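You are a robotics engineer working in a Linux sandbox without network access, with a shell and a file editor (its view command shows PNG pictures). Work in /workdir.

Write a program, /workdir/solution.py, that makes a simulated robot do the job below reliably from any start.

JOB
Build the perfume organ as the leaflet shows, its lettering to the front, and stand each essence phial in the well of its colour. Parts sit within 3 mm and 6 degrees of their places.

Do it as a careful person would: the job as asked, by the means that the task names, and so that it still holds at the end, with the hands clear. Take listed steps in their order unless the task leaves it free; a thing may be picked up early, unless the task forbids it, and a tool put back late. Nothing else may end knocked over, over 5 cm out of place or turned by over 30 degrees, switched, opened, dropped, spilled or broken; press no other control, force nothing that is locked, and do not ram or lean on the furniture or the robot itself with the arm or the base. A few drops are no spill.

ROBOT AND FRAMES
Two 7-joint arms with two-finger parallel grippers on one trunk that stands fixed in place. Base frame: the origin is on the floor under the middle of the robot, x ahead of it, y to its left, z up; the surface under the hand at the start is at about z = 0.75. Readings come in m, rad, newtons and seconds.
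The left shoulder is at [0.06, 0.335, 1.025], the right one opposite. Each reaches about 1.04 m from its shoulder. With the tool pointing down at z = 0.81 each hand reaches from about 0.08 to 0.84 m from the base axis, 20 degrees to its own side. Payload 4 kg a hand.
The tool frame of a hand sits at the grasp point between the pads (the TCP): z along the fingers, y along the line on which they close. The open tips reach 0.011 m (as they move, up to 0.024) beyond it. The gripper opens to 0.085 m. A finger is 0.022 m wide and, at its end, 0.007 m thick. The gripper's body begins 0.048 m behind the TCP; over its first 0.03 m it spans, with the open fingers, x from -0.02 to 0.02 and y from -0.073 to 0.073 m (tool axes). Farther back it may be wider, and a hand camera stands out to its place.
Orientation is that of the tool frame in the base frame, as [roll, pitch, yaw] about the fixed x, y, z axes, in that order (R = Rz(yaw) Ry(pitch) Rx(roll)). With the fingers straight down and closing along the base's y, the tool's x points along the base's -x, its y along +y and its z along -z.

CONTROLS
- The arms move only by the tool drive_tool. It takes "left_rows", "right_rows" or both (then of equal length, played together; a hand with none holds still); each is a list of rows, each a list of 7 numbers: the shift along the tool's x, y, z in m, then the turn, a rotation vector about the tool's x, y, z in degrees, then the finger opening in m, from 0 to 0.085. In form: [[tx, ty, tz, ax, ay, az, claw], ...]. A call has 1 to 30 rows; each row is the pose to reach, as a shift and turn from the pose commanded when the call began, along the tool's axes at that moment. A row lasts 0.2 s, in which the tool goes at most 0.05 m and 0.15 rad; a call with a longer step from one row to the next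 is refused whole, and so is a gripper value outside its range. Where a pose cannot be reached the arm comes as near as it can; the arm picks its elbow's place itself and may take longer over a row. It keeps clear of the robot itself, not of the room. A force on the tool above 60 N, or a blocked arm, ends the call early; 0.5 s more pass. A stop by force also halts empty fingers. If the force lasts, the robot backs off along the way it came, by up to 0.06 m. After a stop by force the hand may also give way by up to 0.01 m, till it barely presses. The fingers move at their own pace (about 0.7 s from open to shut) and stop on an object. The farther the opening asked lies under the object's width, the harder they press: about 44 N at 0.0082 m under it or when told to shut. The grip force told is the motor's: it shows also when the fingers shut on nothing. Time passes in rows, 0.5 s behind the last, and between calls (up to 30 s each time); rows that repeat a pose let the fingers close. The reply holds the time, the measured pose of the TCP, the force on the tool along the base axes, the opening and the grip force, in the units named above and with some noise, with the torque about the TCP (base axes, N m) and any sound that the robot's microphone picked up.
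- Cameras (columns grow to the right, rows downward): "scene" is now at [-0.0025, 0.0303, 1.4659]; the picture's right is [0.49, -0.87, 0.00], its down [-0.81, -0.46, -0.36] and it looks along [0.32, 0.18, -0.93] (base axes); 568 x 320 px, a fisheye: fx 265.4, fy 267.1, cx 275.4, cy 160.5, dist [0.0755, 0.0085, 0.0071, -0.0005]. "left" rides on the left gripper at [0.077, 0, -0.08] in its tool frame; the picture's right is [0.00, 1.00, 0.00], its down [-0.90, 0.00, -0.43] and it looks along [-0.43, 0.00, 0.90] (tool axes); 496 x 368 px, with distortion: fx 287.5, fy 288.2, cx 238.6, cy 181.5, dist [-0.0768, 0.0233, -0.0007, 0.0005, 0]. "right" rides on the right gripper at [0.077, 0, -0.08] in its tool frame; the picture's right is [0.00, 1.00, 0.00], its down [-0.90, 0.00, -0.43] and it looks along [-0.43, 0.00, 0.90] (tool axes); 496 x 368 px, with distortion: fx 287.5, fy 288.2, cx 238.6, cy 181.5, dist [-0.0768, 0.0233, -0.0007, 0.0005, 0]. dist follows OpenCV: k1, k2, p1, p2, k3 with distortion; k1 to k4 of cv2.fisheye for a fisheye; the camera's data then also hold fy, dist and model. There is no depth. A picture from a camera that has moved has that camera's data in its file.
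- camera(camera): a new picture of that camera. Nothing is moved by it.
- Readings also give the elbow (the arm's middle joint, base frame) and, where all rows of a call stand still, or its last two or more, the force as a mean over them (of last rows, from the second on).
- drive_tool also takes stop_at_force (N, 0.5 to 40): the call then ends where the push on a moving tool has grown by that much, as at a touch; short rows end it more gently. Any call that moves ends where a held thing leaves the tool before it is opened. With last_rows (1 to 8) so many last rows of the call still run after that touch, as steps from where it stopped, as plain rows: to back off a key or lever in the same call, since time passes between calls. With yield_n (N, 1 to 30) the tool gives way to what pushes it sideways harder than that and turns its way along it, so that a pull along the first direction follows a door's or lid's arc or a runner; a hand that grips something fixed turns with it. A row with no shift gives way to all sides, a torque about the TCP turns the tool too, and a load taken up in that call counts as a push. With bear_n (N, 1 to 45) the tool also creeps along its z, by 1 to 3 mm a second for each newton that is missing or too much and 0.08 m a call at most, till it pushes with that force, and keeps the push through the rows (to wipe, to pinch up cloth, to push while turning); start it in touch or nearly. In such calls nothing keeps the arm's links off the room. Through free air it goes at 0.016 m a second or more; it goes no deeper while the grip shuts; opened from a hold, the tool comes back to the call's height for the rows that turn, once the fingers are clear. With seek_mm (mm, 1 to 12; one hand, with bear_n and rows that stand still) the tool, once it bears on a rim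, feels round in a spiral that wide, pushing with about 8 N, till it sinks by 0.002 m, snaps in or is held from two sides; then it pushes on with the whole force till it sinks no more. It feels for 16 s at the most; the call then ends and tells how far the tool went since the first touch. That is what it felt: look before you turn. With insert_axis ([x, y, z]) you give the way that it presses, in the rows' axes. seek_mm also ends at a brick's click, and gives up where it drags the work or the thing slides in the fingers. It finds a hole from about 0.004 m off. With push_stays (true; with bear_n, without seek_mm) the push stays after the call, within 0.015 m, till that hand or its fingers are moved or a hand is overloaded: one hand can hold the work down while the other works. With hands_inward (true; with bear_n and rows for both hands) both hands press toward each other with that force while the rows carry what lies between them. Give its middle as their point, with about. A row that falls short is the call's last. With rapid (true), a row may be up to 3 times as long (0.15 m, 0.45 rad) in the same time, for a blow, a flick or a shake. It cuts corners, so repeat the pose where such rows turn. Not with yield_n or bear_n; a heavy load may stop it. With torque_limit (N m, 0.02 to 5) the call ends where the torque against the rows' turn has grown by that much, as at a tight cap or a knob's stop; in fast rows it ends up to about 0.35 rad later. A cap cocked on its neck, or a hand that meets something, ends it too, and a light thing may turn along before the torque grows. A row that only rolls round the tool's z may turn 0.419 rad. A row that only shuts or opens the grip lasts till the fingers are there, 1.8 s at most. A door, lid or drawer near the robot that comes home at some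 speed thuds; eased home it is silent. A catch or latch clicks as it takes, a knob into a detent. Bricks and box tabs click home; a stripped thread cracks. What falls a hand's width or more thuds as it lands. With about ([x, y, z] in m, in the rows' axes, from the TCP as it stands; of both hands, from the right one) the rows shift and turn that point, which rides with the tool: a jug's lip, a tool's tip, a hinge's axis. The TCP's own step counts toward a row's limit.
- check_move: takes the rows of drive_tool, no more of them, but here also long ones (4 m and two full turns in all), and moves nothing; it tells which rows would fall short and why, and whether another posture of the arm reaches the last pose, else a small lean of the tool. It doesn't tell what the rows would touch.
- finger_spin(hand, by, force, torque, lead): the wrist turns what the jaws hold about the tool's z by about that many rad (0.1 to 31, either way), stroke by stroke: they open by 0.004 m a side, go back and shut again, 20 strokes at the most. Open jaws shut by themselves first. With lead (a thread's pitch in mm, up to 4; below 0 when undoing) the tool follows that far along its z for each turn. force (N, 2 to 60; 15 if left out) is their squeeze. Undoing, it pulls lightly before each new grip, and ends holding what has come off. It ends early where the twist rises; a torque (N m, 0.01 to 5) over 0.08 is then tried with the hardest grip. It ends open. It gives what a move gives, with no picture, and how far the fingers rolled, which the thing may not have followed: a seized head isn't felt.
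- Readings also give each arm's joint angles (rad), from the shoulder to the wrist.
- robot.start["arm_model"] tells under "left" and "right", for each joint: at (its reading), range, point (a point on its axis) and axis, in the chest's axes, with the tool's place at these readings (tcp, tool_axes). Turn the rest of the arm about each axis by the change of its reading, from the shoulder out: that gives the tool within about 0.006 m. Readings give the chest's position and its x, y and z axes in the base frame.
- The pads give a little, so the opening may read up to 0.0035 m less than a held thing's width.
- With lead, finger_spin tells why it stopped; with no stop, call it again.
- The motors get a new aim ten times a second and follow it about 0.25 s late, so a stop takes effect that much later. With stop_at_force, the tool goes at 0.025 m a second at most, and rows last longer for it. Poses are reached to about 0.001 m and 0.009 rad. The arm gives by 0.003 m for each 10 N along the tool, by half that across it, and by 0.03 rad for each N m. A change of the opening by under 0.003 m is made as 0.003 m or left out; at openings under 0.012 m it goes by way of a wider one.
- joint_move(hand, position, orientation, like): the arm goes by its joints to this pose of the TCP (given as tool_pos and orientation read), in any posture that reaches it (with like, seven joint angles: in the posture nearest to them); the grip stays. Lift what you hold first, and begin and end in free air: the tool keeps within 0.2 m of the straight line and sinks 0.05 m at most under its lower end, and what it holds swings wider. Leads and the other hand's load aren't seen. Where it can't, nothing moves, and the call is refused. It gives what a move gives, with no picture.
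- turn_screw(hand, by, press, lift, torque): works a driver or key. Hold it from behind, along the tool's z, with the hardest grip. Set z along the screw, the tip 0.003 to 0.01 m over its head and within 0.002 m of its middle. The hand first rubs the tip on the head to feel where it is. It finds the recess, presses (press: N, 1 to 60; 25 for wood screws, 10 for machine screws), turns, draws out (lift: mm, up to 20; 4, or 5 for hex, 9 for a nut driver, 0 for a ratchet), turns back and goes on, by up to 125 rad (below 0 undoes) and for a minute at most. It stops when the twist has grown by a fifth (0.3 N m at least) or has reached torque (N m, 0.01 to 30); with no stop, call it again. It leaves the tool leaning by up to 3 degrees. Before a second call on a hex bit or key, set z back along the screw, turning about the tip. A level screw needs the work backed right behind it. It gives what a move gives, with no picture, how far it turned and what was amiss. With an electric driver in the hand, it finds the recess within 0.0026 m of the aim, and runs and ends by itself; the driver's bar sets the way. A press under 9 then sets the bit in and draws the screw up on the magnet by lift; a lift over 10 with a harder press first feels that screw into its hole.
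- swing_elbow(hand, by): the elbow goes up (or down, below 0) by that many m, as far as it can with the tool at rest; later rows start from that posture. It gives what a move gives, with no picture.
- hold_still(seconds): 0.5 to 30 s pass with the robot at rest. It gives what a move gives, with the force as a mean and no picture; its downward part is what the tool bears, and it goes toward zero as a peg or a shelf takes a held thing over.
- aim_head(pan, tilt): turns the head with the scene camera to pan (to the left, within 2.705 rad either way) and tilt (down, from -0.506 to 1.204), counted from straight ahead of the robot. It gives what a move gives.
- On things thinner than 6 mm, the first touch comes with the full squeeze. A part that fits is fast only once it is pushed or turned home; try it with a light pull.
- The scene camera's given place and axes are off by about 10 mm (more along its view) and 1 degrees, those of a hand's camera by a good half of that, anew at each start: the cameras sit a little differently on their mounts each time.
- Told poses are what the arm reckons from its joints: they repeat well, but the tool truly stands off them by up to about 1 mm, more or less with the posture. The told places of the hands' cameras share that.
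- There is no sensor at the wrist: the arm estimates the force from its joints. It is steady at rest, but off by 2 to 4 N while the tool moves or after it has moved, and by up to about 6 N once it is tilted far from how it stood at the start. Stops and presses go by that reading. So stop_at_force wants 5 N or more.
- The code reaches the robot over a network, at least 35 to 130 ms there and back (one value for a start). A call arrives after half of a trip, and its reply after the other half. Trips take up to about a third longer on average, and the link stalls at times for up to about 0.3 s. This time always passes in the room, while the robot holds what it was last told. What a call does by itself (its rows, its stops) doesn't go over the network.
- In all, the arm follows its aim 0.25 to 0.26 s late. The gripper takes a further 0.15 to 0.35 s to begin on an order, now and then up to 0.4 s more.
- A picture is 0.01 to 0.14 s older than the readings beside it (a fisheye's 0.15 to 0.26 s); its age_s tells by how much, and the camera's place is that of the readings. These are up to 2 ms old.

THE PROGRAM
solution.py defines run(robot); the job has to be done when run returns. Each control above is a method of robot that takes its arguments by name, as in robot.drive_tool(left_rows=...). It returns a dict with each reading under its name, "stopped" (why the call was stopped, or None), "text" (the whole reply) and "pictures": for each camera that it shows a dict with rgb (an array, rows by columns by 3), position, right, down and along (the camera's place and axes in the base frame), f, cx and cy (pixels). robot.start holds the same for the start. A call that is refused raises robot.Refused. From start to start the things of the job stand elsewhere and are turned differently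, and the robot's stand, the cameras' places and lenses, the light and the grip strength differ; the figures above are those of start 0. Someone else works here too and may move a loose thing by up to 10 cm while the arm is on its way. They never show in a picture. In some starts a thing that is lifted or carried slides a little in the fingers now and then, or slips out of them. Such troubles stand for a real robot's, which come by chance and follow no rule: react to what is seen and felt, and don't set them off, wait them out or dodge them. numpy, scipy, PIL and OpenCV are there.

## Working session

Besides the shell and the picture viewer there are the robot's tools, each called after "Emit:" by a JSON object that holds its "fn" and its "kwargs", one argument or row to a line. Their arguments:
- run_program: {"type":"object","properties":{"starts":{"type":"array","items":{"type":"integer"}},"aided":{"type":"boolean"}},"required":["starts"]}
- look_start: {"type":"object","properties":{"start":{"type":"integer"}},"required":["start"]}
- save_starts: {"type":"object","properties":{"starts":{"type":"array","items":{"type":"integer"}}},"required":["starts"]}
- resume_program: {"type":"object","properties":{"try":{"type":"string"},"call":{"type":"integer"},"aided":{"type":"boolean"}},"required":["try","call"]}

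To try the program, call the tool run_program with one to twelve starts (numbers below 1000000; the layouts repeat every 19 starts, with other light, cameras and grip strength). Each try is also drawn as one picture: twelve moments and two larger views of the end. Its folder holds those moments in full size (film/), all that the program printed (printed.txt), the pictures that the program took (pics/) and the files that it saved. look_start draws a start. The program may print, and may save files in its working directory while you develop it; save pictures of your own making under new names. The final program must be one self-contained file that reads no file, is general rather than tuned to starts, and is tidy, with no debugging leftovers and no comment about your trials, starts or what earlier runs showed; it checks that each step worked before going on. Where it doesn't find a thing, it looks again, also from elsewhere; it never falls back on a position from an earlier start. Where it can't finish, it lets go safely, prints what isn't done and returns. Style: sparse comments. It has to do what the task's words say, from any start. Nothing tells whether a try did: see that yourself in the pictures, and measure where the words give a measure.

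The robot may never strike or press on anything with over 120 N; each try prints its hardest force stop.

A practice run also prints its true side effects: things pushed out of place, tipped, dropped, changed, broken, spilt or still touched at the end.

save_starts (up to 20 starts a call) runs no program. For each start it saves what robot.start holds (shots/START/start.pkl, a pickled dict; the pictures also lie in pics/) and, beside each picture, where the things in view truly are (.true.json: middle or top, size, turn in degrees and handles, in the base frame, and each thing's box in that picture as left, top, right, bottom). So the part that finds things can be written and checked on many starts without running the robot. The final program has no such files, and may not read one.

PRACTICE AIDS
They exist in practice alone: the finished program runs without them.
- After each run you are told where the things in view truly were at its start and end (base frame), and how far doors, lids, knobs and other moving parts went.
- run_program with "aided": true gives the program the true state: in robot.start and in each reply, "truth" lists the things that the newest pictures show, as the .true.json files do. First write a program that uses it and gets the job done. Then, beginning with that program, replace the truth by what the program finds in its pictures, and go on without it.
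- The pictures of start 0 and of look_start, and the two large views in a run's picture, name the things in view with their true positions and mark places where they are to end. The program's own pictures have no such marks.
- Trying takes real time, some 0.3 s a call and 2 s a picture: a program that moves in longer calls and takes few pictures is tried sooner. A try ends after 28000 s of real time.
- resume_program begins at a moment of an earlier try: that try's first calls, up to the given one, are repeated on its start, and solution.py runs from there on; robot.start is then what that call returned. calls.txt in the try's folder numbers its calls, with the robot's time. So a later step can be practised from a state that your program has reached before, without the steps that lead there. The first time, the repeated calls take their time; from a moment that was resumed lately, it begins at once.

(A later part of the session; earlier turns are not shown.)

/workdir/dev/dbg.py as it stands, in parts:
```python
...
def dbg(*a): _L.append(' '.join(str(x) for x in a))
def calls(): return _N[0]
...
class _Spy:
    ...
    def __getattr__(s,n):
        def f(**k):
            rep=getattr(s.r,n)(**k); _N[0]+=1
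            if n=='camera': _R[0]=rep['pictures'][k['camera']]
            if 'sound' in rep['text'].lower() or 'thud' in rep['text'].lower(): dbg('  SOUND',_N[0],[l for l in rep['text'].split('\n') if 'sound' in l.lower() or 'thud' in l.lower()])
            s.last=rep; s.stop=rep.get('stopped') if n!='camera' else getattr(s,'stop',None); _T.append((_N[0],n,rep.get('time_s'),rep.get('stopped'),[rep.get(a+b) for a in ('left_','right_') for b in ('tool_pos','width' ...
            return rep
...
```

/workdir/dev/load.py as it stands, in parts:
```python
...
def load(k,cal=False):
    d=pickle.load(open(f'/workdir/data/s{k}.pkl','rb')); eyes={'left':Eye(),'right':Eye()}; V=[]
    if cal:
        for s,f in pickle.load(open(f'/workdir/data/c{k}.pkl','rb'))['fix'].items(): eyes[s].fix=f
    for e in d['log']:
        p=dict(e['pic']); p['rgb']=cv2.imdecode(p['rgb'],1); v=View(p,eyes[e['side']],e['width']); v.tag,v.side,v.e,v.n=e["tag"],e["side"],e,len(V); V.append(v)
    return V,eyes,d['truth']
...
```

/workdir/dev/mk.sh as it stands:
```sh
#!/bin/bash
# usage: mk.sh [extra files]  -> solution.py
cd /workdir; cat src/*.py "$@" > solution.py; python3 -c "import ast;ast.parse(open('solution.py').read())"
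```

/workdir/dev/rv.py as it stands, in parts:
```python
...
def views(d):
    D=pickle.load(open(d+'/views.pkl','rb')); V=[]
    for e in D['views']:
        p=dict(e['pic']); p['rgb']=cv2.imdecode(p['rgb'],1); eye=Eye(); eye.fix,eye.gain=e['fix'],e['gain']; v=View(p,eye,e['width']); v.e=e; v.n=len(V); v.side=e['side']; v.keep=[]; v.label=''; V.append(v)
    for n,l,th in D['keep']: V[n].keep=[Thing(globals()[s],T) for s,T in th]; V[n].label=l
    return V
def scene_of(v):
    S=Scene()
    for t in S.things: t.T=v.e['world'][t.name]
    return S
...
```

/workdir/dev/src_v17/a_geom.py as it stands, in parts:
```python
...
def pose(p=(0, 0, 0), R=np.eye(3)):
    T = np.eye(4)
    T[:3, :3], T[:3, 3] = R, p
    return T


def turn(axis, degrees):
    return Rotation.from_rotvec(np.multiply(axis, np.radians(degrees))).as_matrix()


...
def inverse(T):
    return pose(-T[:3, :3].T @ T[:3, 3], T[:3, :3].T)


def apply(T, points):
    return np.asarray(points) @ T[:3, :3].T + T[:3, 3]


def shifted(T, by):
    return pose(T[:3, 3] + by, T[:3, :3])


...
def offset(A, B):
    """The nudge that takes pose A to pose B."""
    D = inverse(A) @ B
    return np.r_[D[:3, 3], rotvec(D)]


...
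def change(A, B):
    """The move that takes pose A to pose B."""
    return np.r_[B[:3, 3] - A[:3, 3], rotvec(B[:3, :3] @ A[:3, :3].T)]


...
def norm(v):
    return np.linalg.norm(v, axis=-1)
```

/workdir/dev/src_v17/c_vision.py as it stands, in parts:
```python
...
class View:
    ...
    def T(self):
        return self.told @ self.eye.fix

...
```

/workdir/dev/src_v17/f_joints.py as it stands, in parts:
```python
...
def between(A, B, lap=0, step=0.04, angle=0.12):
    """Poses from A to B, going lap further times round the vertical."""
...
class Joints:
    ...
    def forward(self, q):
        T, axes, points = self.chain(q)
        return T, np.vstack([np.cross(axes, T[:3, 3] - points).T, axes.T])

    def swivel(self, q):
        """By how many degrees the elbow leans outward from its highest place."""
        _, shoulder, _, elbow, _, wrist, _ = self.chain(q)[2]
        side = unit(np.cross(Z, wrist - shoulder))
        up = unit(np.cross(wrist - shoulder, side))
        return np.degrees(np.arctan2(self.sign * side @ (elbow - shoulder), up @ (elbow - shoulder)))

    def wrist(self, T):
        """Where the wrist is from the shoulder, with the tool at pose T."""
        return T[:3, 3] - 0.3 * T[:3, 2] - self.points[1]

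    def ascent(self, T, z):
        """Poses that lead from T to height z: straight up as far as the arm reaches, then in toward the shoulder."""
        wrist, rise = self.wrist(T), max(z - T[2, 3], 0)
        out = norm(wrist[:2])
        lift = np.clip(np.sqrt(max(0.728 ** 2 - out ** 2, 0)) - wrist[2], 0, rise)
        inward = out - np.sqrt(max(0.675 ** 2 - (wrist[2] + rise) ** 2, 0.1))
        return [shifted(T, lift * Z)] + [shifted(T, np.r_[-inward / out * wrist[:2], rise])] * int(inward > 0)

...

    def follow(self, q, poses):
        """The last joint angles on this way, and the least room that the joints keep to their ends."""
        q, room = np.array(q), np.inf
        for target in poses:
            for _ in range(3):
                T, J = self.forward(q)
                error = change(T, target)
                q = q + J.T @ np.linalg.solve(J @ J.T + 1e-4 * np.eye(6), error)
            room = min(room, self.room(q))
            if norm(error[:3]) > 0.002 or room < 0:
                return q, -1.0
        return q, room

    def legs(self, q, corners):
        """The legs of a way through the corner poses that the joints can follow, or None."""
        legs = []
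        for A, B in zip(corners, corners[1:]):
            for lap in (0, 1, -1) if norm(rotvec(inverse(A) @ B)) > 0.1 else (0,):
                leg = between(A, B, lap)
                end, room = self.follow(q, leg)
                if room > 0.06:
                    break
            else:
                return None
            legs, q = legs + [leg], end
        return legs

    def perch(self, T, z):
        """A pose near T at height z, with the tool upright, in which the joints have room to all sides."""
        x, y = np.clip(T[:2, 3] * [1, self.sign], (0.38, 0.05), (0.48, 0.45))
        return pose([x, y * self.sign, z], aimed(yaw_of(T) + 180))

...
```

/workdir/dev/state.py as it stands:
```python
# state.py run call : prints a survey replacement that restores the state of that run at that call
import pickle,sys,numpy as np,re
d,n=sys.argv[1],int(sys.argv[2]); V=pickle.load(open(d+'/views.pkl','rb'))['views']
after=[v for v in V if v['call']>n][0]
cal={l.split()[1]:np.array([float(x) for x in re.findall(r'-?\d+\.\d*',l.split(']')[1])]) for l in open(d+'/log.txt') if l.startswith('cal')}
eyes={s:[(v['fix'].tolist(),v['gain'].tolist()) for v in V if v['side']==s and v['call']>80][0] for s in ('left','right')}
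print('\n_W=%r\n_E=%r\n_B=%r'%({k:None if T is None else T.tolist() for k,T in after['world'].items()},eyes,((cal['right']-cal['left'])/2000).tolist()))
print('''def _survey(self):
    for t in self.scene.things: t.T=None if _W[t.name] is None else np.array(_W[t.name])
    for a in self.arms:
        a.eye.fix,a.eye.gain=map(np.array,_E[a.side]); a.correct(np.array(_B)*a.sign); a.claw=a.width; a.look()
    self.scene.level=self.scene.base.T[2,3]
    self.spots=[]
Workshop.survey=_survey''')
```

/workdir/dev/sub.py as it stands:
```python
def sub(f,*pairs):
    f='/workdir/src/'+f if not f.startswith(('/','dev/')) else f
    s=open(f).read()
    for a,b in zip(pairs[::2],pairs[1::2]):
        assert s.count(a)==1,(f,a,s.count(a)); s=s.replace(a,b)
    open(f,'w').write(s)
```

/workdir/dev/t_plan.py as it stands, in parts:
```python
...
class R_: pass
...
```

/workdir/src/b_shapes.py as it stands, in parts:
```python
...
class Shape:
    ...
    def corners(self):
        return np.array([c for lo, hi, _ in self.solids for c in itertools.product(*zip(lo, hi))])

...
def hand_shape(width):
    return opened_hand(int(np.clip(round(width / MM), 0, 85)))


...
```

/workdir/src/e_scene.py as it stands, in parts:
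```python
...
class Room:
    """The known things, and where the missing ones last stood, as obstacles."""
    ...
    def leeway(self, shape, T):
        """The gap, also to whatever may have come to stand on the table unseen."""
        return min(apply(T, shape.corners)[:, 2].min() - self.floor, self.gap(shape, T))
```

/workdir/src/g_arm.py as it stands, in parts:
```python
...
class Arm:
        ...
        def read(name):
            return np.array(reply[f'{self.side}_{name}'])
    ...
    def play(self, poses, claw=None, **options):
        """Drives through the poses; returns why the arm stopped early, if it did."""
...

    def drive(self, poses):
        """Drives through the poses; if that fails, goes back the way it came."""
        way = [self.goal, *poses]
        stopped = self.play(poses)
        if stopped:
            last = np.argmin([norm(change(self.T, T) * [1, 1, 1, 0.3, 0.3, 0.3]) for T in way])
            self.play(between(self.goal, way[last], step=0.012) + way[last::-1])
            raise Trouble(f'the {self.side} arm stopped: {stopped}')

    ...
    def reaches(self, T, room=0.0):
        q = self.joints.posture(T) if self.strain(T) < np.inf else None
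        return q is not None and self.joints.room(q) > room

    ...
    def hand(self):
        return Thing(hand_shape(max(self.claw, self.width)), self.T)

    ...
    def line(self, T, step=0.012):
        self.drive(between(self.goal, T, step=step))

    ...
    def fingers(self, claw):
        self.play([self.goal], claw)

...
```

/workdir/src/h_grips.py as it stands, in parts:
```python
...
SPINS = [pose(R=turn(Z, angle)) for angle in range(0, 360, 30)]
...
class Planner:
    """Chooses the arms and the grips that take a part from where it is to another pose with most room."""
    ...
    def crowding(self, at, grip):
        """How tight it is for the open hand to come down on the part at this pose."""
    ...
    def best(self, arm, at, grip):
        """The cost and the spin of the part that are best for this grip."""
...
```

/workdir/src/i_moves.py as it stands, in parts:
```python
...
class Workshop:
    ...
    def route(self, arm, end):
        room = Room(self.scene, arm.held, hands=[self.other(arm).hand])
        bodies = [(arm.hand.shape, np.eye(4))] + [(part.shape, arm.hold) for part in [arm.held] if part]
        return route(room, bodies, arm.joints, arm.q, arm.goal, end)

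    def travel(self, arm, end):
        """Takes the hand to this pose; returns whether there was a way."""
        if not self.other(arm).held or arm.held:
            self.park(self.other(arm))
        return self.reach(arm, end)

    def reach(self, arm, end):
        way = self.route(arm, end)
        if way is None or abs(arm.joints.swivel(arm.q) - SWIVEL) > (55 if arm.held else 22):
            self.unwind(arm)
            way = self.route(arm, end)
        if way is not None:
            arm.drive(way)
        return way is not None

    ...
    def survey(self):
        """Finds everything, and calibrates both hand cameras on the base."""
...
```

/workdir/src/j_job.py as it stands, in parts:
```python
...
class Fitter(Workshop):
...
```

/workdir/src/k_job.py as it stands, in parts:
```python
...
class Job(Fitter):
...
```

```bash
cd /workdir && grep -n "follow(\|legs(" src/*.py dev/*.py | grep -v src_v && python3 - <<'EOF'
exec(open('/workdir/dev/sub.py').read())
sub('f_joints.py', '''    def follow(self, q, poses):
        """The last joint angles on this way, and the least room that the joints keep to their ends."""
        q, room = np.array(q), np.inf
        for target in poses:
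''', '''    def follow(self, q, poses, margin):
        """The last joint angles on this way, or None unless the joints keep this margin to their ends."""
        for target in poses:
''', '''            room = min(room, self.room(q))
            if norm(error[:3]) > 0.002 or room < 0:
                return q, -1.0
        return q, room
''', '''            if norm(error[:3]) > 0.002 or self.room(q) < margin:
                return None
        return q
''', '''        legs = []
        for A, B in zip(corners, corners[1:]):
''', '''        legs, margin = [], 0.06 if self.room(q) > 0.06 else self.room(q) - 0.1
        for A, B in zip(corners, corners[1:]):
''', '''                end, room = self.follow(q, leg)
                if room > 0.06:
''', '''                end = self.follow(q, leg, margin)
                if end is not None:
''')
sub('g_arm.py', '''    def drive(self, poses):
        """Drives through the poses; if that fails, goes back the way it came."""
        way = [self.goal, *poses]
        stopped = self.play(poses)
        if stopped:
            last = np.argmin([norm(change(self.T, T) * [1, 1, 1, 0.3, 0.3, 0.3]) for T in way])
            self.play(between(self.goal, way[last], step=0.012) + way[last::-1])
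''', '''    def drive(self, poses, retreat=False):
        """Drives through the poses; with retreat, it goes back the way it came if that fails."""
        way = [self.goal, self.goal, *poses]
        stopped = self.play(poses)
        if stopped and retreat:
            last = np.argmin([norm(change(self.T, T) * [1, 1, 1, 0.3, 0.3, 0.3]) for T in way[1:]])
            self.play(between(self.goal, way[last], step=0.012) + way[last::-1])
        if stopped:
''')
sub('i_moves.py', """        if way is not None:
            arm.drive(way)
        return""", """        if way is not None:
            arm.drive(way, retreat=True)
        return""", """            arm.drive(way)
            dbg""", """            arm.drive(way, retreat=True)
            dbg""")
sub('/workdir/dev/dbg.py', "            s.last=rep;", "            if 'out of reach' in rep['text']: dbg('  NOTE SHORT',_N[0],[l for l in rep['text'].split('\\n') if 'out of reach' in l])\n            s.last=rep;")
EOF
cat > /tmp/t.py <<'EOF'
exec(open('/workdir/dev/rv.py').read().split("if __name__")[0])
exec(open('/workdir/dev/t_plan.py').read().split("if __name__")[0].split('\n',1)[1])
V=views('runs/027_start62'); S=scene_of(V[-1]); rb=R_(); rb.start=pickle.load(open('shots/5/start.pkl','rb')); arms=[Arm(rb,'right'),Arm(rb,'left')]
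a=arms[1]; q=np.array([0.857, 1.374, -0.628, 0.236, 0.602, 2.065, -0.023]); T=a.joints.forward(q)[0]; print(T[:3,3])
red=[p for p in S.parts if p.name=='red phial'][0]
w=route(Room(S,red),[(hand_shape(.02),np.eye(4))],a.joints,q,T,a.joints.perch(T,1.13)); print(w and np.array([x[:3,3] for x in w])*1000)
for nm in ('white phial','orange phial'):
    p=[p for p in S.parts if p.name==nm][0]; P=Planner(S,arms,p)
    for g in P.grips:
        c=[P.crowding(p.T@s,g) for s in SPINS if abs((p.T@s@g.T)[2,1])<.25 and (p.T@s@g.T)[2,2]<-.4]
        r=[P.best(a,p.T,g)[0] for a in arms]; e=[P.best(a,p.home,g)[0] for a in arms]
        if c: print(nm,g.T[:3,3]*1000,g.T[:3,2],g.opening,np.array(c),np.array(r),np.array(e))
EOF
python3 /tmp/t.py; python3 dev/rv.py runs/027_start62 1.33 36 37 38 52 53 54
```

```text
src/f_joints.py:92:    def follow(self, q, poses):
src/f_joints.py:105:    def legs(self, q, corners):
src/f_joints.py:111:                end, room = self.follow(q, leg)
src/f_joints.py:142:                legs = joints.legs(q, [start, *corners, end])
dev/collect.py:12:            way,q=arm.follow(arm.q,c)
dev/t6.py:16:    for lap in (0,1,-1): print(h,lap,q,arm.joints.follow(q,between(A,shifted(end,Z*(1.12-end[2,3])),lap)))
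dev/t_route.py:23:                w=W.route(a,shifted(pl.place@pl.grip.T,.05*Z)); r+='X' if w is None else str(route.detour); SW.append(0 if w is None else a.joints.swivel(a.joints.follow(a.q,w)[0]))
dev/x2.py:12:        way=between(a.goal,T); q0=a.q; pred,room=a.joints.follow(q0,way)
[ 0.42 -0.12  0.84]
None
white phial [ 0.   15.57 20.  ] [ 0. -1. -0.] 0.039 [inf] [inf inf] [inf inf]
white phial [ 0.   15.57 20.  ] [ 0. -1. -0.] 0.039 [inf] [inf inf] [inf inf]
white phial [-0.   15.61 24.03] [ 0.   -0.97 -0.26] 0.039 [inf] [inf inf] [inf inf]
white phial [-0.   15.61 15.97] [ 0.   -0.97  0.26] 0.039 [inf] [inf inf] [inf inf]
white phial [ 0.   15.61 15.97] [-0.   -0.97  0.26] 0.039 [inf] [inf inf] [inf inf]
white phial [ 0.   15.61 24.03] [-0.   -0.97 -0.26] 0.039 [inf] [inf inf] [inf inf]
white phial [-7.91  0.   64.7 ] [ 0.5   0.   -0.87] 0.034 [inf] [inf inf] [1.64 1.64]
white phial [-0.   15.91 27.78] [ 0.   -0.87 -0.5 ] 0.039 [inf] [inf inf] [inf inf]
white phial [-0.   15.91 12.22] [ 0.   -0.87  0.5 ] 0.039 [inf] [inf inf] [inf inf]
white phial [ 0.   15.57 20.  ] [ 0. -1. -0.] 0.032 [inf] [inf inf] [inf inf]
white phial [ 0.   15.57 20.  ] [ 0. -1. -0.] 0.032 [inf] [inf inf] [inf inf]
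white phial [ 7.91  0.   64.7 ] [-0.5   0.   -0.87] 0.034 [inf] [inf inf] [1.18 1.18]
white phial [ 0.   15.91 12.22] [-0.   -0.87  0.5 ] 0.039 [inf] [inf inf] [inf inf]
white phial [ 0.   15.91 27.78] [-0.   -0.87 -0.5 ] 0.039 [inf] [inf inf] [inf inf]
white phial [-0.   15.61 24.03] [ 0.   -0.97 -0.26] 0.032 [inf] [inf inf] [inf inf]
white phial [-0.   15.61 15.97] [ 0.   -0.97  0.26] 0.032 [inf] [inf inf] [inf inf]
white phial [ 0.   10.93 29.  ] [ 0. -1. -0.] 0.07200000000000001 [inf inf inf inf inf] [inf inf] [inf inf]
white phial [ 0.   10.93 29.  ] [ 0. -1. -0.] 0.07200000000000001 [inf inf inf inf inf] [inf inf] [inf inf]
white phial [ 0.   15.61 15.97] [-0.   -0.97  0.26] 0.032 [inf] [inf inf] [inf inf]
white phial [ 0.   15.61 24.03] [-0.   -0.97 -0.26] 0.032 [inf] [inf inf] [inf inf]
white phial [ 0.   15.82 40.92] [-0.   -0.82  0.57] 0.034 [inf] [inf inf] [inf inf]
white phial [-2.83 11.13 29.  ] [ 0.26 -0.97 -0.  ] 0.07200000000000001 [inf inf inf inf] [inf inf] [inf inf]
white phial [ 2.83 11.13 29.  ] [-0.26 -0.97 -0.  ] 0.07200000000000001 [inf inf inf inf] [inf inf] [inf inf]
white phial [ 2.83 11.13 29.  ] [-0.26 -0.97 -0.  ] 0.07200000000000001 [inf inf inf inf] [inf inf] [inf inf]
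white phial [-2.83 11.13 29.  ] [ 0.26 -0.97 -0.  ] 0.07200000000000001 [inf inf inf inf] [inf inf] [inf inf]
white phial [-10.59   0.    62.76] [ 0.67  0.   -0.74] 0.034 [inf] [inf inf] [2.01 2.01]
white phial [-0.   14.88 30.42] [ 0.   -0.74 -0.67] 0.039 [inf] [inf inf] [inf inf]
white phial [-0.   14.88  9.58] [ 0.   -0.74  0.67] 0.039 [inf] [inf inf] [inf inf]
white phial [-7.91  0.   64.7 ] [ 0.5   0.   -0.87] 0.027 [inf] [inf inf] [2.02 2.01]
white phial [-0.   15.91 27.78] [ 0.   -0.87 -0.5 ] 0.032 [inf] [inf inf] [inf inf]
white phial [-0.   15.91 12.22] [ 0.   -0.87  0.5 ] 0.032 [inf] [inf inf] [inf inf]
white phial [ 7.91  0.   64.7 ] [-0.5   0.   -0.87] 0.027 [inf] [inf inf] [1.56 1.56]
white phial [ 0.   15.91 12.22] [-0.   -0.87  0.5 ] 0.032 [inf] [inf inf] [inf inf]
white phial [ 0.   15.91 27.78] [-0.   -0.87 -0.5 ] 0.032 [inf] [inf inf] [inf inf]
white phial [-5.47 11.89 29.  ] [ 0.5  -0.87 -0.  ] 0.07200000000000001 [inf inf inf inf inf] [inf inf] [inf inf]
white phial [ 5.47 11.89 29.  ] [-0.5  -0.87 -0.  ] 0.07200000000000001 [inf inf inf inf inf] [inf inf] [inf inf]
white phial [ 0.   10.93 29.  ] [ 0. -1. -0.] 0.065 [inf inf inf inf inf] [inf inf] [inf inf]
white phial [ 0.   10.93 29.  ] [ 0. -1. -0.] 0.065 [inf inf inf inf inf] [inf inf] [inf inf]
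white phial [ 0.   14.62 38.81] [-0.   -0.71  0.71] 0.034 [inf] [inf inf] [inf inf]
white phial [ 5.47 11.89 29.  ] [-0.5  -0.87 -0.  ] 0.07200000000000001 [inf inf inf inf inf] [inf inf] [inf inf]
white phial [-5.47 11.89 29.  ] [ 0.5  -0.87 -0.  ] 0.07200000000000001 [inf inf inf inf inf] [inf inf] [inf inf]
white phial [ 0.   15.82 40.92] [-0.   -0.82  0.57] 0.027 [inf] [inf inf] [inf inf]
white phial [-2.83 11.13 29.  ] [ 0.26 -0.97 -0.  ] 0.065 [inf inf inf inf] [inf inf] [inf inf]
white phial [ 2.83 11.13 29.  ] [-0.26 -0.97 -0.  ] 0.065 [inf inf inf inf] [inf inf] [inf inf]
white phial [ 2.83 11.13 29.  ] [-0.26 -0.97 -0.  ] 0.065 [inf inf inf inf] [inf inf] [inf inf]
white phial [-2.83 11.13 29.  ] [ 0.26 -0.97 -0.  ] 0.065 [inf inf inf inf] [inf inf] [inf inf]
white phial [-10.59   0.    62.76] [ 0.67  0.   -0.74] 0.027 [inf] [inf inf] [2.46 2.46]
white phial [-0.   14.88 30.42] [ 0.   -0.74 -0.67] 0.032 [inf] [inf inf] [inf inf]
white phial [-0.   14.88  9.58] [ 0.   -0.74  0.67] 0.032 [inf] [inf inf] [inf inf]
white phial [-7.31 11.43 29.  ] [ 0.67 -0.74 -0.  ] 0.07200000000000001 [inf inf inf inf] [inf inf] [inf inf]
white phial [ 7.31 11.43 29.  ] [-0.67 -0.74 -0.  ] 0.07200000000000001 [inf inf inf inf] [inf inf] [inf inf]
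white phial [-12.96   0.    60.08] [ 0.82  0.   -0.57] 0.034 [inf] [inf inf] [2.56 2.55]
white phial [-5.47 11.89 29.  ] [ 0.5  -0.87 -0.  ] 0.065 [inf inf inf inf inf] [inf inf] [inf inf]
white phial [ 5.47 11.89 29.  ] [-0.5  -0.87 -0.  ] 0.065 [inf inf inf inf inf] [inf inf] [inf inf]
white phial [ 0.   14.62 38.81] [-0.   -0.71  0.71] 0.027 [inf] [inf inf] [inf inf]
white phial [ 0.   12.67 37.04] [-0.   -0.57  0.82] 0.034 [inf] [inf inf] [inf inf]
white phial [ 5.47 11.89 29.  ] [-0.5  -0.87 -0.  ] 0.065 [inf inf inf inf inf] [inf inf] [inf inf]
white phial [-5.47 11.89 29.  ] [ 0.5  -0.87 -0.  ] 0.065 [inf inf inf inf inf] [inf inf] [inf inf]
white phial [-7.31 11.43 29.  ] [ 0.67 -0.74 -0.  ] 0.065 [inf inf inf inf] [inf inf] [inf inf]
white phial [ 7.31 11.43 29.  ] [-0.67 -0.74 -0.  ] 0.065 [inf inf inf inf] [inf inf] [inf inf]
white phial [-12.96   0.    60.08] [ 0.82  0.   -0.57] 0.027 [inf] [inf inf] [3.85 3.55]
white phial [ 0.   12.67 37.04] [-0.   -0.57  0.82] 0.027 [inf] [inf inf] [inf inf]
orange phial [ 0.   15.57 20.  ] [ 0. -1. -0.] 0.039 [inf] [inf inf] [inf inf]
orange phial [ 0.   15.57 20.  ] [ 0. -1. -0.] 0.039 [inf] [inf inf] [inf inf]
orange phial [-0.   15.61 24.03] [ 0.   -0.97 -0.26] 0.039 [inf] [inf inf] [inf inf]
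orange phial [-0.   15.61 15.97] [ 0.   -0.97  0.26] 0.039 [inf] [inf inf] [inf inf]
orange phial [ 0.   15.61 15.97] [-0.   -0.97  0.26] 0.039 [inf] [inf inf] [inf inf]
orange phial [ 0.   15.61 24.03] [-0.   -0.97 -0.26] 0.039 [inf] [inf inf] [inf inf]
orange phial [-7.91  0.   64.7 ] [ 0.5   0.   -0.87] 0.034 [inf] [inf inf] [1.55 1.54]
orange phial [-0.   15.91 27.78] [ 0.   -0.87 -0.5 ] 0.039 [inf] [inf inf] [inf inf]
orange phial [-0.   15.91 12.22] [ 0.   -0.87  0.5 ] 0.039 [inf] [inf inf] [inf inf]
orange phial [ 0.   15.57 20.  ] [ 0. -1. -0.] 0.032 [inf] [inf inf] [inf inf]
orange phial [ 0.   15.57 20.  ] [ 0. -1. -0.] 0.032 [inf] [inf inf] [inf inf]
orange phial [ 7.91  0.   64.7 ] [-0.5   0.   -0.87] 0.034 [inf] [inf inf] [1.09 1.09]
orange phial [ 0.   15.91 12.22] [-0.   -0.87  0.5 ] 0.039 [inf] [inf inf] [inf inf]
orange phial [ 0.   15.91 27.78] [-0.   -0.87 -0.5 ] 0.039 [inf] [inf inf] [inf inf]
orange phial [-0.   15.61 24.03] [ 0.   -0.97 -0.26] 0.032 [inf] [inf inf] [inf inf]
orange phial [-0.   15.61 15.97] [ 0.   -0.97  0.26] 0.032 [inf] [inf inf] [inf inf]
orange phial [ 0.   10.93 29.  ] [ 0. -1. -0.] 0.07200000000000001 [inf inf inf inf inf] [inf inf] [inf inf]
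orange phial [ 0.   10.93 29.  ] [ 0. -1. -0.] 0.07200000000000001 [inf inf inf inf inf] [inf inf] [inf inf]
orange phial [ 0.   15.61 15.97] [-0.   -0.97  0.26] 0.032 [inf] [inf inf] [inf inf]
orange phial [ 0.   15.61 24.03] [-0.   -0.97 -0.26] 0.032 [inf] [inf inf] [inf inf]
orange phial [ 0.   15.82 40.92] [-0.   -0.82  0.57] 0.034 [inf] [inf inf] [inf inf]
orange phial [-2.83 11.13 29.  ] [ 0.26 -0.97 -0.  ] 0.07200000000000001 [inf inf inf inf] [inf inf] [inf inf]
orange phial [ 2.83 11.13 29.  ] [-0.26 -0.97 -0.  ] 0.07200000000000001 [inf inf inf inf] [inf inf] [inf inf]
orange phial [ 2.83 11.13 29.  ] [-0.26 -0.97 -0.  ] 0.07200000000000001 [inf inf inf inf] [inf inf] [inf inf]
orange phial [-2.83 11.13 29.  ] [ 0.26 -0.97 -0.  ] 0.07200000000000001 [inf inf inf inf] [inf inf] [inf inf]
orange phial [-10.59   0.    62.76] [ 0.67  0.   -0.74] 0.034 [inf] [inf inf] [1.89 1.89]
orange phial [-0.   14.88 30.42] [ 0.   -0.74 -0.67] 0.039 [inf] [inf inf] [inf inf]
orange phial [-0.   14.88  9.58] [ 0.   -0.74  0.67] 0.039 [inf] [inf inf] [inf inf]
orange phial [-7.91  0.   64.7 ] [ 0.5   0.   -0.87] 0.027 [inf] [inf inf] [2.02 2.01]
orange phial [-0.   15.91 27.78] [ 0.   -0.87 -0.5 ] 0.032 [inf] [inf inf] [inf inf]
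orange phial [-0.   15.91 12.22] [ 0.   -0.87  0.5 ] 0.032 [inf] [inf inf] [inf inf]
orange phial [ 7.91  0.   64.7 ] [-0.5   0.   -0.87] 0.027 [inf] [inf inf] [1.56 1.56]
orange phial [ 0.   15.91 12.22] [-0.   -0.87  0.5 ] 0.032 [inf] [inf inf] [inf inf]
orange phial [ 0.   15.91 27.78] [-0.   -0.87 -0.5 ] 0.032 [inf] [inf inf] [inf inf]
orange phial [-5.47 11.89 29.  ] [ 0.5  -0.87 -0.  ] 0.07200000000000001 [inf inf inf inf inf] [inf inf] [inf inf]
orange phial [ 5.47 11.89 29.  ] [-0.5  -0.87 -0.  ] 0.07200000000000001 [inf inf inf inf inf] [inf inf] [inf inf]
orange phial [ 0.   10.93 29.  ] [ 0. -1. -0.] 0.065 [inf inf inf inf inf] [inf inf] [inf inf]
orange phial [ 0.   10.93 29.  ] [ 0. -1. -0.] 0.065 [inf inf inf inf inf] [inf inf] [inf inf]
orange phial [ 0.   14.62 38.81] [-0.   -0.71  0.71] 0.034 [inf] [inf inf] [inf inf]
orange phial [ 5.47 11.89 29.  ] [-0.5  -0.87 -0.  ] 0.07200000000000001 [inf inf inf inf inf] [inf inf] [inf inf]
orange phial [-5.47 11.89 29.  ] [ 0.5  -0.87 -0.  ] 0.07200000000000001 [inf inf inf inf inf] [inf inf] [inf inf]
orange phial [ 0.   15.82 40.92] [-0.   -0.82  0.57] 0.027 [inf] [inf inf] [inf inf]
orange phial [-2.83 11.13 29.  ] [ 0.26 -0.97 -0.  ] 0.065 [inf inf inf inf] [inf inf] [inf inf]
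orange phial [ 2.83 11.13 29.  ] [-0.26 -0.97 -0.  ] 0.065 [inf inf inf inf] [inf inf] [inf inf]
orange phial [ 2.83 11.13 29.  ] [-0.26 -0.97 -0.  ] 0.065 [inf inf inf inf] [inf inf] [inf inf]
orange phial [-2.83 11.13 29.  ] [ 0.26 -0.97 -0.  ] 0.065 [inf inf inf inf] [inf inf] [inf inf]
orange phial [-10.59   0.    62.76] [ 0.67  0.   -0.74] 0.027 [inf] [inf inf] [2.46 2.46]
orange phial [-0.   14.88 30.42] [ 0.   -0.74 -0.67] 0.032 [inf] [inf inf] [inf inf]
orange phial [-0.   14.88  9.58] [ 0.   -0.74  0.67] 0.032 [inf] [inf inf] [inf inf]
orange phial [-7.31 11.43 29.  ] [ 0.67 -0.74 -0.  ] 0.07200000000000001 [inf inf inf inf] [inf inf] [inf inf]
orange phial [ 7.31 11.43 29.  ] [-0.67 -0.74 -0.  ] 0.07200000000000001 [inf inf inf inf] [inf inf] [inf inf]
orange phial [-12.96   0.    60.08] [ 0.82  0.   -0.57] 0.034 [inf] [inf inf] [2.56 2.55]
orange phial [-5.47 11.89 29.  ] [ 0.5  -0.87 -0.  ] 0.065 [inf inf inf inf inf] [inf inf] [inf inf]
orange phial [ 5.47 11.89 29.  ] [-0.5  -0.87 -0.  ] 0.065 [inf inf inf inf inf] [inf inf] [inf inf]
orange phial [ 0.   14.62 38.81] [-0.   -0.71  0.71] 0.027 [inf] [inf inf] [inf inf]
orange phial [ 0.   12.67 37.04] [-0.   -0.57  0.82] 0.034 [inf] [inf inf] [inf inf]
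orange phial [ 5.47 11.89 29.  ] [-0.5  -0.87 -0.  ] 0.065 [inf inf inf inf inf] [inf inf] [inf inf]
orange phial [-5.47 11.89 29.  ] [ 0.5  -0.87 -0.  ] 0.065 [inf inf inf inf inf] [inf inf] [inf inf]
orange phial [-7.31 11.43 29.  ] [ 0.67 -0.74 -0.  ] 0.065 [inf inf inf inf] [inf inf] [inf inf]
orange phial [ 7.31 11.43 29.  ] [-0.67 -0.74 -0.  ] 0.065 [inf inf inf inf] [inf inf] [inf inf]
orange phial [-12.96   0.    60.08] [ 0.82  0.   -0.57] 0.027 [inf] [inf inf] [3.56 3.55]
orange phial [ 0.   12.67 37.04] [-0.   -0.57  0.82] 0.027 [inf] [inf inf] [inf inf]
```

View /workdir/v/a.png

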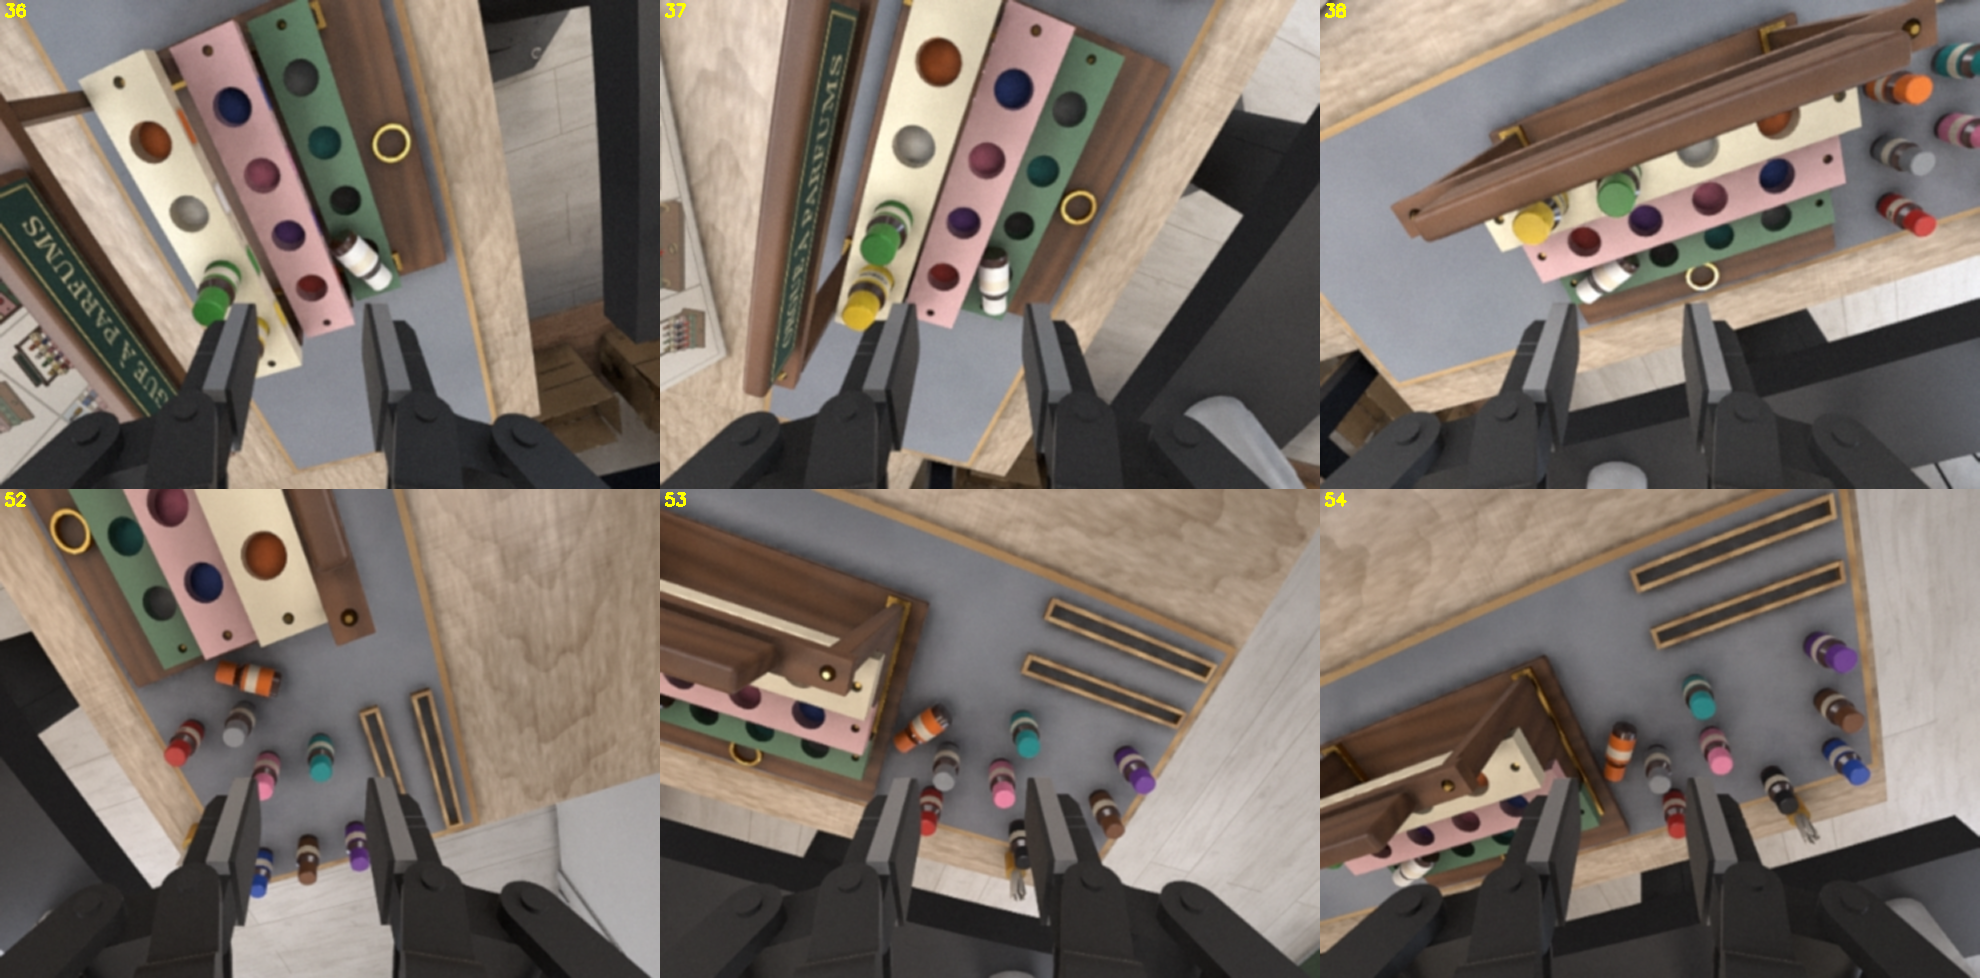

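```bash
cd /workdir && cat > dev/drop.py <<'EOF'

_pick=Fitter.pick
def _drop(self,part,plan):
    _pick(self,part,plan)
    if part.name in DROPS:
        where,off,tilt=DROPS.pop(part.name); arm=plan.arm
        P0=(shifted(part.T,np.array(off)) if where=='here' else pose(apply(self.scene.base.T,off),part.T[:3,:3]))
        for t,a in itertools.product((tilt,-tilt,0.7*tilt,-0.7*tilt),(0,) if where=='here' else (0,30,-30,60,-60,90,-90,130,-130,180)):
            ax=arm.T[:3,0 if part.shape.period else 1]
            T=pose(P0[:3,3],turn(Z,a)@turn(ax,t)@P0[:3,:3])@inverse(arm.hold)
            if arm.reaches(T,0.25) and (where=='here' or self.travel(arm,T)): break
        else: return
        if where=='here': arm.line(T)
        dbg('NOTE drop',part.name,T[:3,3]*1000,'call',calls())
        arm.fingers(arm.grip.opening); arm.play([arm.goal]*4); arm.fingers(0)
Fitter.pick=_drop
EOF
cat > /tmp/d1.py <<'EOF'
DROPS={'green phial':('here',(-0.02,0.0,0.05),40),'orange phial':('here',(-0.02,0.02,0.05),-35),'red phial':('here',(0,-0.01,0.01),-50),'blue phial':('here',(0.03,0.03,0.05),40),'black phial':('here',(0.0,0.03,0.02),45),'grey phial':('here',(0.0,-0.03,0.02),-45),'strip pot':('here',(0.08,0,0.02),-50)}
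EOF
dev/mk.sh dev/dbg.py /tmp/d1.py dev/drop.py /tmp/s62.py
```

```text
(no output)
```

Emit:
{"fn": "resume_program", "kwargs": {
  "try": "023_start62",
  "call": 187,
  "aided": true
}}

```text
start 62: the program ran to its end; ended at 697 s after 154 calls; force stops 0; side effects: or crest is still touched; picture: runs/029_start62/film.png
truly, at the start (base frame, m): organ base middle [0.488, 0.1, 0.77], turned -90.0 degrees; stepped cheek middle [0.576, -0.218, 0.845], turned -180.0 degrees; stepped cheek middle [0.628, -0.218, 0.845], turned -180.0 degrees; green tier middle [0.479, 0.39, 0.767], turned -90.0 degrees; brown essence phial middle [0.461, -0.272, 0.788], turned -69.0 degrees; black essence phial middle [0.393, -0.203, 0.788], turned -111.0 degrees; teal essence phial middle [0.519, -0.154, 0.788], turned -43.0 degrees; grey essence phial middle [0.461, -0.095, 0.788], turned -108.0 degrees; pink tier middle [0.555, 0.39, 0.767], turned -90.0 degrees; red essence phial middle [0.403, -0.095, 0.788], turned -160.0 degrees; purple essence phial middle [0.519, -0.272, 0.788], turned -17.0 degrees; pink essence phial middle [0.461, -0.154, 0.788], turned -95.0 degrees; blue essence phial middle [0.403, -0.272, 0.788], turned -121.0 degrees; cream tier middle [0.403, 0.39, 0.767], turned -90.0 degrees; yellow essence phial middle [0.519, -0.213, 0.788], turned -30.0 degrees; green essence phial middle [0.461, -0.213, 0.788], turned -82.0 degrees
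truly, at the end (base frame, m): organ base middle [0.488, 0.1, 0.77], turned -90.0 degrees; stepped cheek middle [0.51, -0.012, 0.859], turned -90.0 degrees; stepped cheek middle [0.509, 0.212, 0.859], turned -90.0 degrees; green tier middle [0.452, 0.1, 0.801], turned -90.0 degrees; brown essence phial middle [0.461, -0.272, 0.788], turned -69.0 degrees; black essence phial middle [0.392, -0.202, 0.788], turned -110.0 degrees; teal essence phial middle [0.519, -0.154, 0.788], turned -43.0 degrees; grey essence phial middle [0.434, -0.124, 0.772], turned -76.0 degrees; pink tier middle [0.501, 0.1, 0.833], turned -90.0 degrees; red essence phial middle [0.403, -0.095, 0.788], turned -160.0 degrees; purple essence phial middle [0.519, -0.272, 0.788], turned -17.0 degrees; pink essence phial middle [0.461, -0.154, 0.788], turned -95.0 degrees; blue essence phial middle [0.525, -0.23, 0.772], turned 86.0 degrees; cream tier middle [0.549, 0.1, 0.865], turned -90.0 degrees; yellow essence phial middle [0.548, 0.174, 0.89], turned 61.0 degrees; green essence phial middle [0.408, -0.223, 0.772], turned -35.0 degrees
the green phial slipped out of the fingers
the blue phial slipped out of the fingers
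the orange phial slipped out of the fingers
the grey phial slipped out of the fingers
the right arm finds no way aside
the right arm finds no way aside
the right arm finds no way aside
the right arm finds no way aside
no way to the purple phial
no way to the purple phial
no way to the pink phial
the right arm finds no way aside
no way to the purple phial
no way to the purple phial
no way to the brown phial
no way to the brown phial
no way to the black phial
the right arm finds no way aside
no way to the teal phial
no way to the teal phial
the right arm finds no way aside
the right arm finds no way aside
Not in place: green phial, orange phial, red phial, purple phial, pink phial, blue phial, brown phial, black phial, teal phial, grey phial, strip pot
calls 154 sim 696.9 pics 44 real 257
```

```bash
cd /workdir && grep -v "confirm\|nb \|refit\| hand \| seat \| grip \| in \[" runs/029_start62/log.txt | cut -c1-120 | head -70
```

```text
yellow phial left 3.8 call 2
green phial left 3.1 call 24
NOTE drop green phial [ 443.  -167.7  887.8] call 35
TROUBLE 39 ('the green phial slipped out of the fingers',) None
  found green phial 0.79 hue 0.4 lean 86 [ 433.6 -204.2  767.8]
  found green phial 0.79 hue 0.4 lean 86 [ 433.6 -204.2  767.8]
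blue phial NOTE aside right [ 520.1 -212.7  759.2] call 55
NOTE drop blue phial [ 456.  -204.5  889.8] call 66
TROUBLE 70 ('the blue phial slipped out of the fingers',) None
  found blue phial 0.80 hue 0.1 lean 90 [ 497.8 -228.4  770.8]
  found blue phial 0.80 hue 0.1 lean 90 [ 497.8 -228.4  770.8]
white phial left 2.1 call 82
orange phial right 2.4 call 105
NOTE drop orange phial [471.5 -54.2 895.6] call 119
TROUBLE 123 ('the orange phial slipped out of the fingers',) None
  found orange phial 0.86 hue 0.2 lean 90 [488.6 -74.8 771.3]
  found orange phial 0.86 hue 0.2 lean 90 [488.6 -74.8 771.3]
grey phial NOTE aside right [ 404.2 -154.   757.9] call 138
NOTE drop grey phial [ 490.6 -105.1  865.4] call 150
TROUBLE 154 ('the grey phial slipped out of the fingers',) None
 sweep for grey phial None
TROUBLE 154 ('the right arm finds no way aside',) None
 sweep for grey phial None
TROUBLE 154 ('the right arm finds no way aside',) None
red phial left 1.6 call 154
TROUBLE 154 ('the right arm finds no way aside',) None
red phial left 2.0 call 154
TROUBLE 154 ('the right arm finds no way aside',) None
purple phial right 2.2 call 154
TROUBLE 154 ('no way to the purple phial',) None
purple phial right 2.4 call 154
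TROUBLE 154 ('no way to the purple phial',) None
pink phial right 2.0 call 154
TROUBLE 154 ('no way to the pink phial',) None
pink phial left 2.0 call 154
TROUBLE 154 ('the right arm finds no way aside',) None
purple phial NOTE aside right [ 404.2 -154.   757.9] call 154
TROUBLE 154 ('no way to the purple phial',) None
purple phial NOTE aside right [ 404.2 -154.   757.9] call 154
TROUBLE 154 ('no way to the purple phial',) None
brown phial right 2.2 call 154
TROUBLE 154 ('no way to the brown phial',) None
brown phial right 2.3 call 154
TROUBLE 154 ('no way to the brown phial',) None
black phial right 1.6 call 154
TROUBLE 154 ('no way to the black phial',) None
black phial left 1.8 call 154
TROUBLE 154 ('the right arm finds no way aside',) None
teal phial right 1.2 call 154
TROUBLE 154 ('no way to the teal phial',) None
teal phial right 2.0 call 154
TROUBLE 154 ('no way to the teal phial',) None
 sweep for grey phial None
TROUBLE 154 ('the right arm finds no way aside',) None
```

```bash
cd /workdir && python3 dev/state.py runs/029_start62 147 > /tmp/s.py; cat > /tmp/probe.py <<'EOF'

def run(robot):
    j=Job(robot); j.survey(); a=j.arms[0]; J=a.joints
    print(a.q, J.room(a.q), norm(J.wrist(a.T)), J.swivel(a.q), a.T[:3,2])
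    room=Room(j.scene,hands=[j.arms[1].hand]); end=J.perch(a.goal,1.13)
    for top in (0.9,1.0,1.1,1.2):
        up=J.ascent(a.goal,top); print(top,[(T[:3,3]*1000,room.leeway(a.hand.shape,T)*1000) for T in up],J.follow(a.q,between(a.goal,up[0]),-9))
    print(j.route(a,end) is None)
    print(robot.check_move(right_rows=[[*offset(a.goal,shifted(a.goal,0.15*Z))[:3],0,0,0,0.03]])['text'][:400])
_run=run
def run(robot): _run(_Spy(robot))
EOF
dev/mk.sh dev/dbg.py /tmp/s.py /tmp/probe.py
```

```text
Traceback (most recent call last):
  File "/workdir/dev/state.py", line 4, in <module>
    after=[v for v in V if v['call']>n][0]
          ~~~~~~~~~~~~~~~~~~~~~~~~~~~~~^^^
IndexError: list index out of range
```

Emit:
{"fn": "resume_program", "kwargs": {
  "try": "029_start62",
  "call": 341,
  "aided": true
}}

```text
start 62: the program crashed; ended at 697 s after 0 calls; force stops 0; side effects: or crest is still touched; picture: runs/030_start62/film.png
truly, at the start (base frame, m): organ base middle [0.488, 0.1, 0.77], turned -90.0 degrees; stepped cheek middle [0.576, -0.218, 0.845], turned -180.0 degrees; stepped cheek middle [0.628, -0.218, 0.845], turned -180.0 degrees; green tier middle [0.479, 0.39, 0.767], turned -90.0 degrees; brown essence phial middle [0.461, -0.272, 0.788], turned -69.0 degrees; black essence phial middle [0.393, -0.203, 0.788], turned -111.0 degrees; teal essence phial middle [0.519, -0.154, 0.788], turned -43.0 degrees; grey essence phial middle [0.461, -0.095, 0.788], turned -108.0 degrees; pink tier middle [0.555, 0.39, 0.767], turned -90.0 degrees; red essence phial middle [0.403, -0.095, 0.788], turned -160.0 degrees; purple essence phial middle [0.519, -0.272, 0.788], turned -17.0 degrees; pink essence phial middle [0.461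, -0.154, 0.788], turned -95.0 degrees; blue essence phial middle [0.403, -0.272, 0.788], turned -121.0 degrees; cream tier middle [0.403, 0.39, 0.767], turned -90.0 degrees; yellow essence phial middle [0.519, -0.213, 0.788], turned -30.0 degrees; green essence phial middle [0.461, -0.213, 0.788], turned -82.0 degrees
truly, at the end (base frame, m): organ base middle [0.488, 0.1, 0.77], turned -90.0 degrees; stepped cheek middle [0.51, -0.012, 0.859], turned -90.0 degrees; stepped cheek middle [0.509, 0.212, 0.859], turned -90.0 degrees; green tier middle [0.452, 0.1, 0.801], turned -90.0 degrees; brown essence phial middle [0.461, -0.272, 0.788], turned -69.0 degrees; black essence phial middle [0.392, -0.202, 0.788], turned -110.0 degrees; teal essence phial middle [0.519, -0.154, 0.788], turned -43.0 degrees; grey essence phial middle [0.434, -0.124, 0.772], turned -76.0 degrees; pink tier middle [0.501, 0.1, 0.833], turned -90.0 degrees; red essence phial middle [0.403, -0.095, 0.788], turned -160.0 degrees; purple essence phial middle [0.519, -0.272, 0.788], turned -17.0 degrees; pink essence phial middle [0.461, -0.154, 0.788], turned -95.0 degrees; blue essence phial middle [0.525, -0.23, 0.772], turned 86.0 degrees; cream tier middle [0.549, 0.1, 0.865], turned -90.0 degrees; yellow essence phial middle [0.548, 0.174, 0.89], turned 61.0 degrees; green essence phial middle [0.408, -0.223, 0.772], turned -35.0 degrees
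Traceback (most recent call last):
  File "solution.py", line 1853, in run
    def run(robot): _run(_Spy(robot))
                    ~~~~^^^^^^^^^^^^^
  File "solution.py", line 1845, in run
    j=Job(robot); j.survey(); a=j.arms[0]; J=a.joints
                  ~~~~~~~~^^
  File "solution.py", line 1466, in survey
    raise Trouble('the base is not found')
<run_path>.Trouble: the base is not found
```

```bash
cd /workdir && python3 dev/state.py runs/029_start62 144 > /tmp/s.py && dev/mk.sh dev/dbg.py /tmp/s.py /tmp/probe.py && echo ok
```

```text
Traceback (most recent call last):
  File "/workdir/dev/state.py", line 7, in <module>
    print('\n_W=%r\n_E=%r\n_B=%r'%({k:None if T is None else T.tolist() for k,T in after['world'].items()},eyes,((cal['right']-cal['left'])/2000).tolist()))
                                                                                                                  ~~~^^^^^^^^^
KeyError: 'right'
```

Emit:
{"fn": "resume_program", "kwargs": {
  "try": "029_start62",
  "call": 341,
  "aided": true
}}

```text
start 62: the program crashed; ended at 697 s after 0 calls; force stops 0; side effects: or crest is still touched; picture: runs/031_start62/film.png
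truly, at the start (base frame, m): organ base middle [0.488, 0.1, 0.77], turned -90.0 degrees; stepped cheek middle [0.576, -0.218, 0.845], turned -180.0 degrees; stepped cheek middle [0.628, -0.218, 0.845], turned -180.0 degrees; green tier middle [0.479, 0.39, 0.767], turned -90.0 degrees; brown essence phial middle [0.461, -0.272, 0.788], turned -69.0 degrees; black essence phial middle [0.393, -0.203, 0.788], turned -111.0 degrees; teal essence phial middle [0.519, -0.154, 0.788], turned -43.0 degrees; grey essence phial middle [0.461, -0.095, 0.788], turned -108.0 degrees; pink tier middle [0.555, 0.39, 0.767], turned -90.0 degrees; red essence phial middle [0.403, -0.095, 0.788], turned -160.0 degrees; purple essence phial middle [0.519, -0.272, 0.788], turned -17.0 degrees; pink essence phial middle [0.461, -0.154, 0.788], turned -95.0 degrees; blue essence phial middle [0.403, -0.272, 0.788], turned -121.0 degrees; cream tier middle [0.403, 0.39, 0.767], turned -90.0 degrees; yellow essence phial middle [0.519, -0.213, 0.788], turned -30.0 degrees; green essence phial middle [0.461, -0.213, 0.788], turned -82.0 degrees
truly, at the end (base frame, m): organ base middle [0.488, 0.1, 0.77], turned -90.0 degrees; stepped cheek middle [0.51, -0.012, 0.859], turned -90.0 degrees; stepped cheek middle [0.509, 0.212, 0.859], turned -90.0 degrees; green tier middle [0.452, 0.1, 0.801], turned -90.0 degrees; brown essence phial middle [0.461, -0.272, 0.788], turned -69.0 degrees; black essence phial middle [0.392, -0.202, 0.788], turned -110.0 degrees; teal essence phial middle [0.519, -0.154, 0.788], turned -43.0 degrees; grey essence phial middle [0.434, -0.124, 0.772], turned -76.0 degrees; pink tier middle [0.501, 0.1, 0.833], turned -90.0 degrees; red essence phial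 middle [0.403, -0.095, 0.788], turned -160.0 degrees; purple essence phial middle [0.519, -0.272, 0.788], turned -17.0 degrees; pink essence phial middle [0.461, -0.154, 0.788], turned -95.0 degrees; blue essence phial middle [0.525, -0.23, 0.772], turned 86.0 degrees; cream tier middle [0.549, 0.1, 0.865], turned -90.0 degrees; yellow essence phial middle [0.548, 0.174, 0.89], turned 61.0 degrees; green essence phial middle [0.408, -0.223, 0.772], turned -35.0 degrees
Traceback (most recent call last):
  File "solution.py", line 1853, in run
    def run(robot): _run(_Spy(robot))
                    ~~~~^^^^^^^^^^^^^
  File "solution.py", line 1845, in run
    j=Job(robot); j.survey(); a=j.arms[0]; J=a.joints
                  ~~~~~~~~^^
  File "solution.py", line 1466, in survey
    raise Trouble('the base is not found')
<run_path>.Trouble: the base is not found
```

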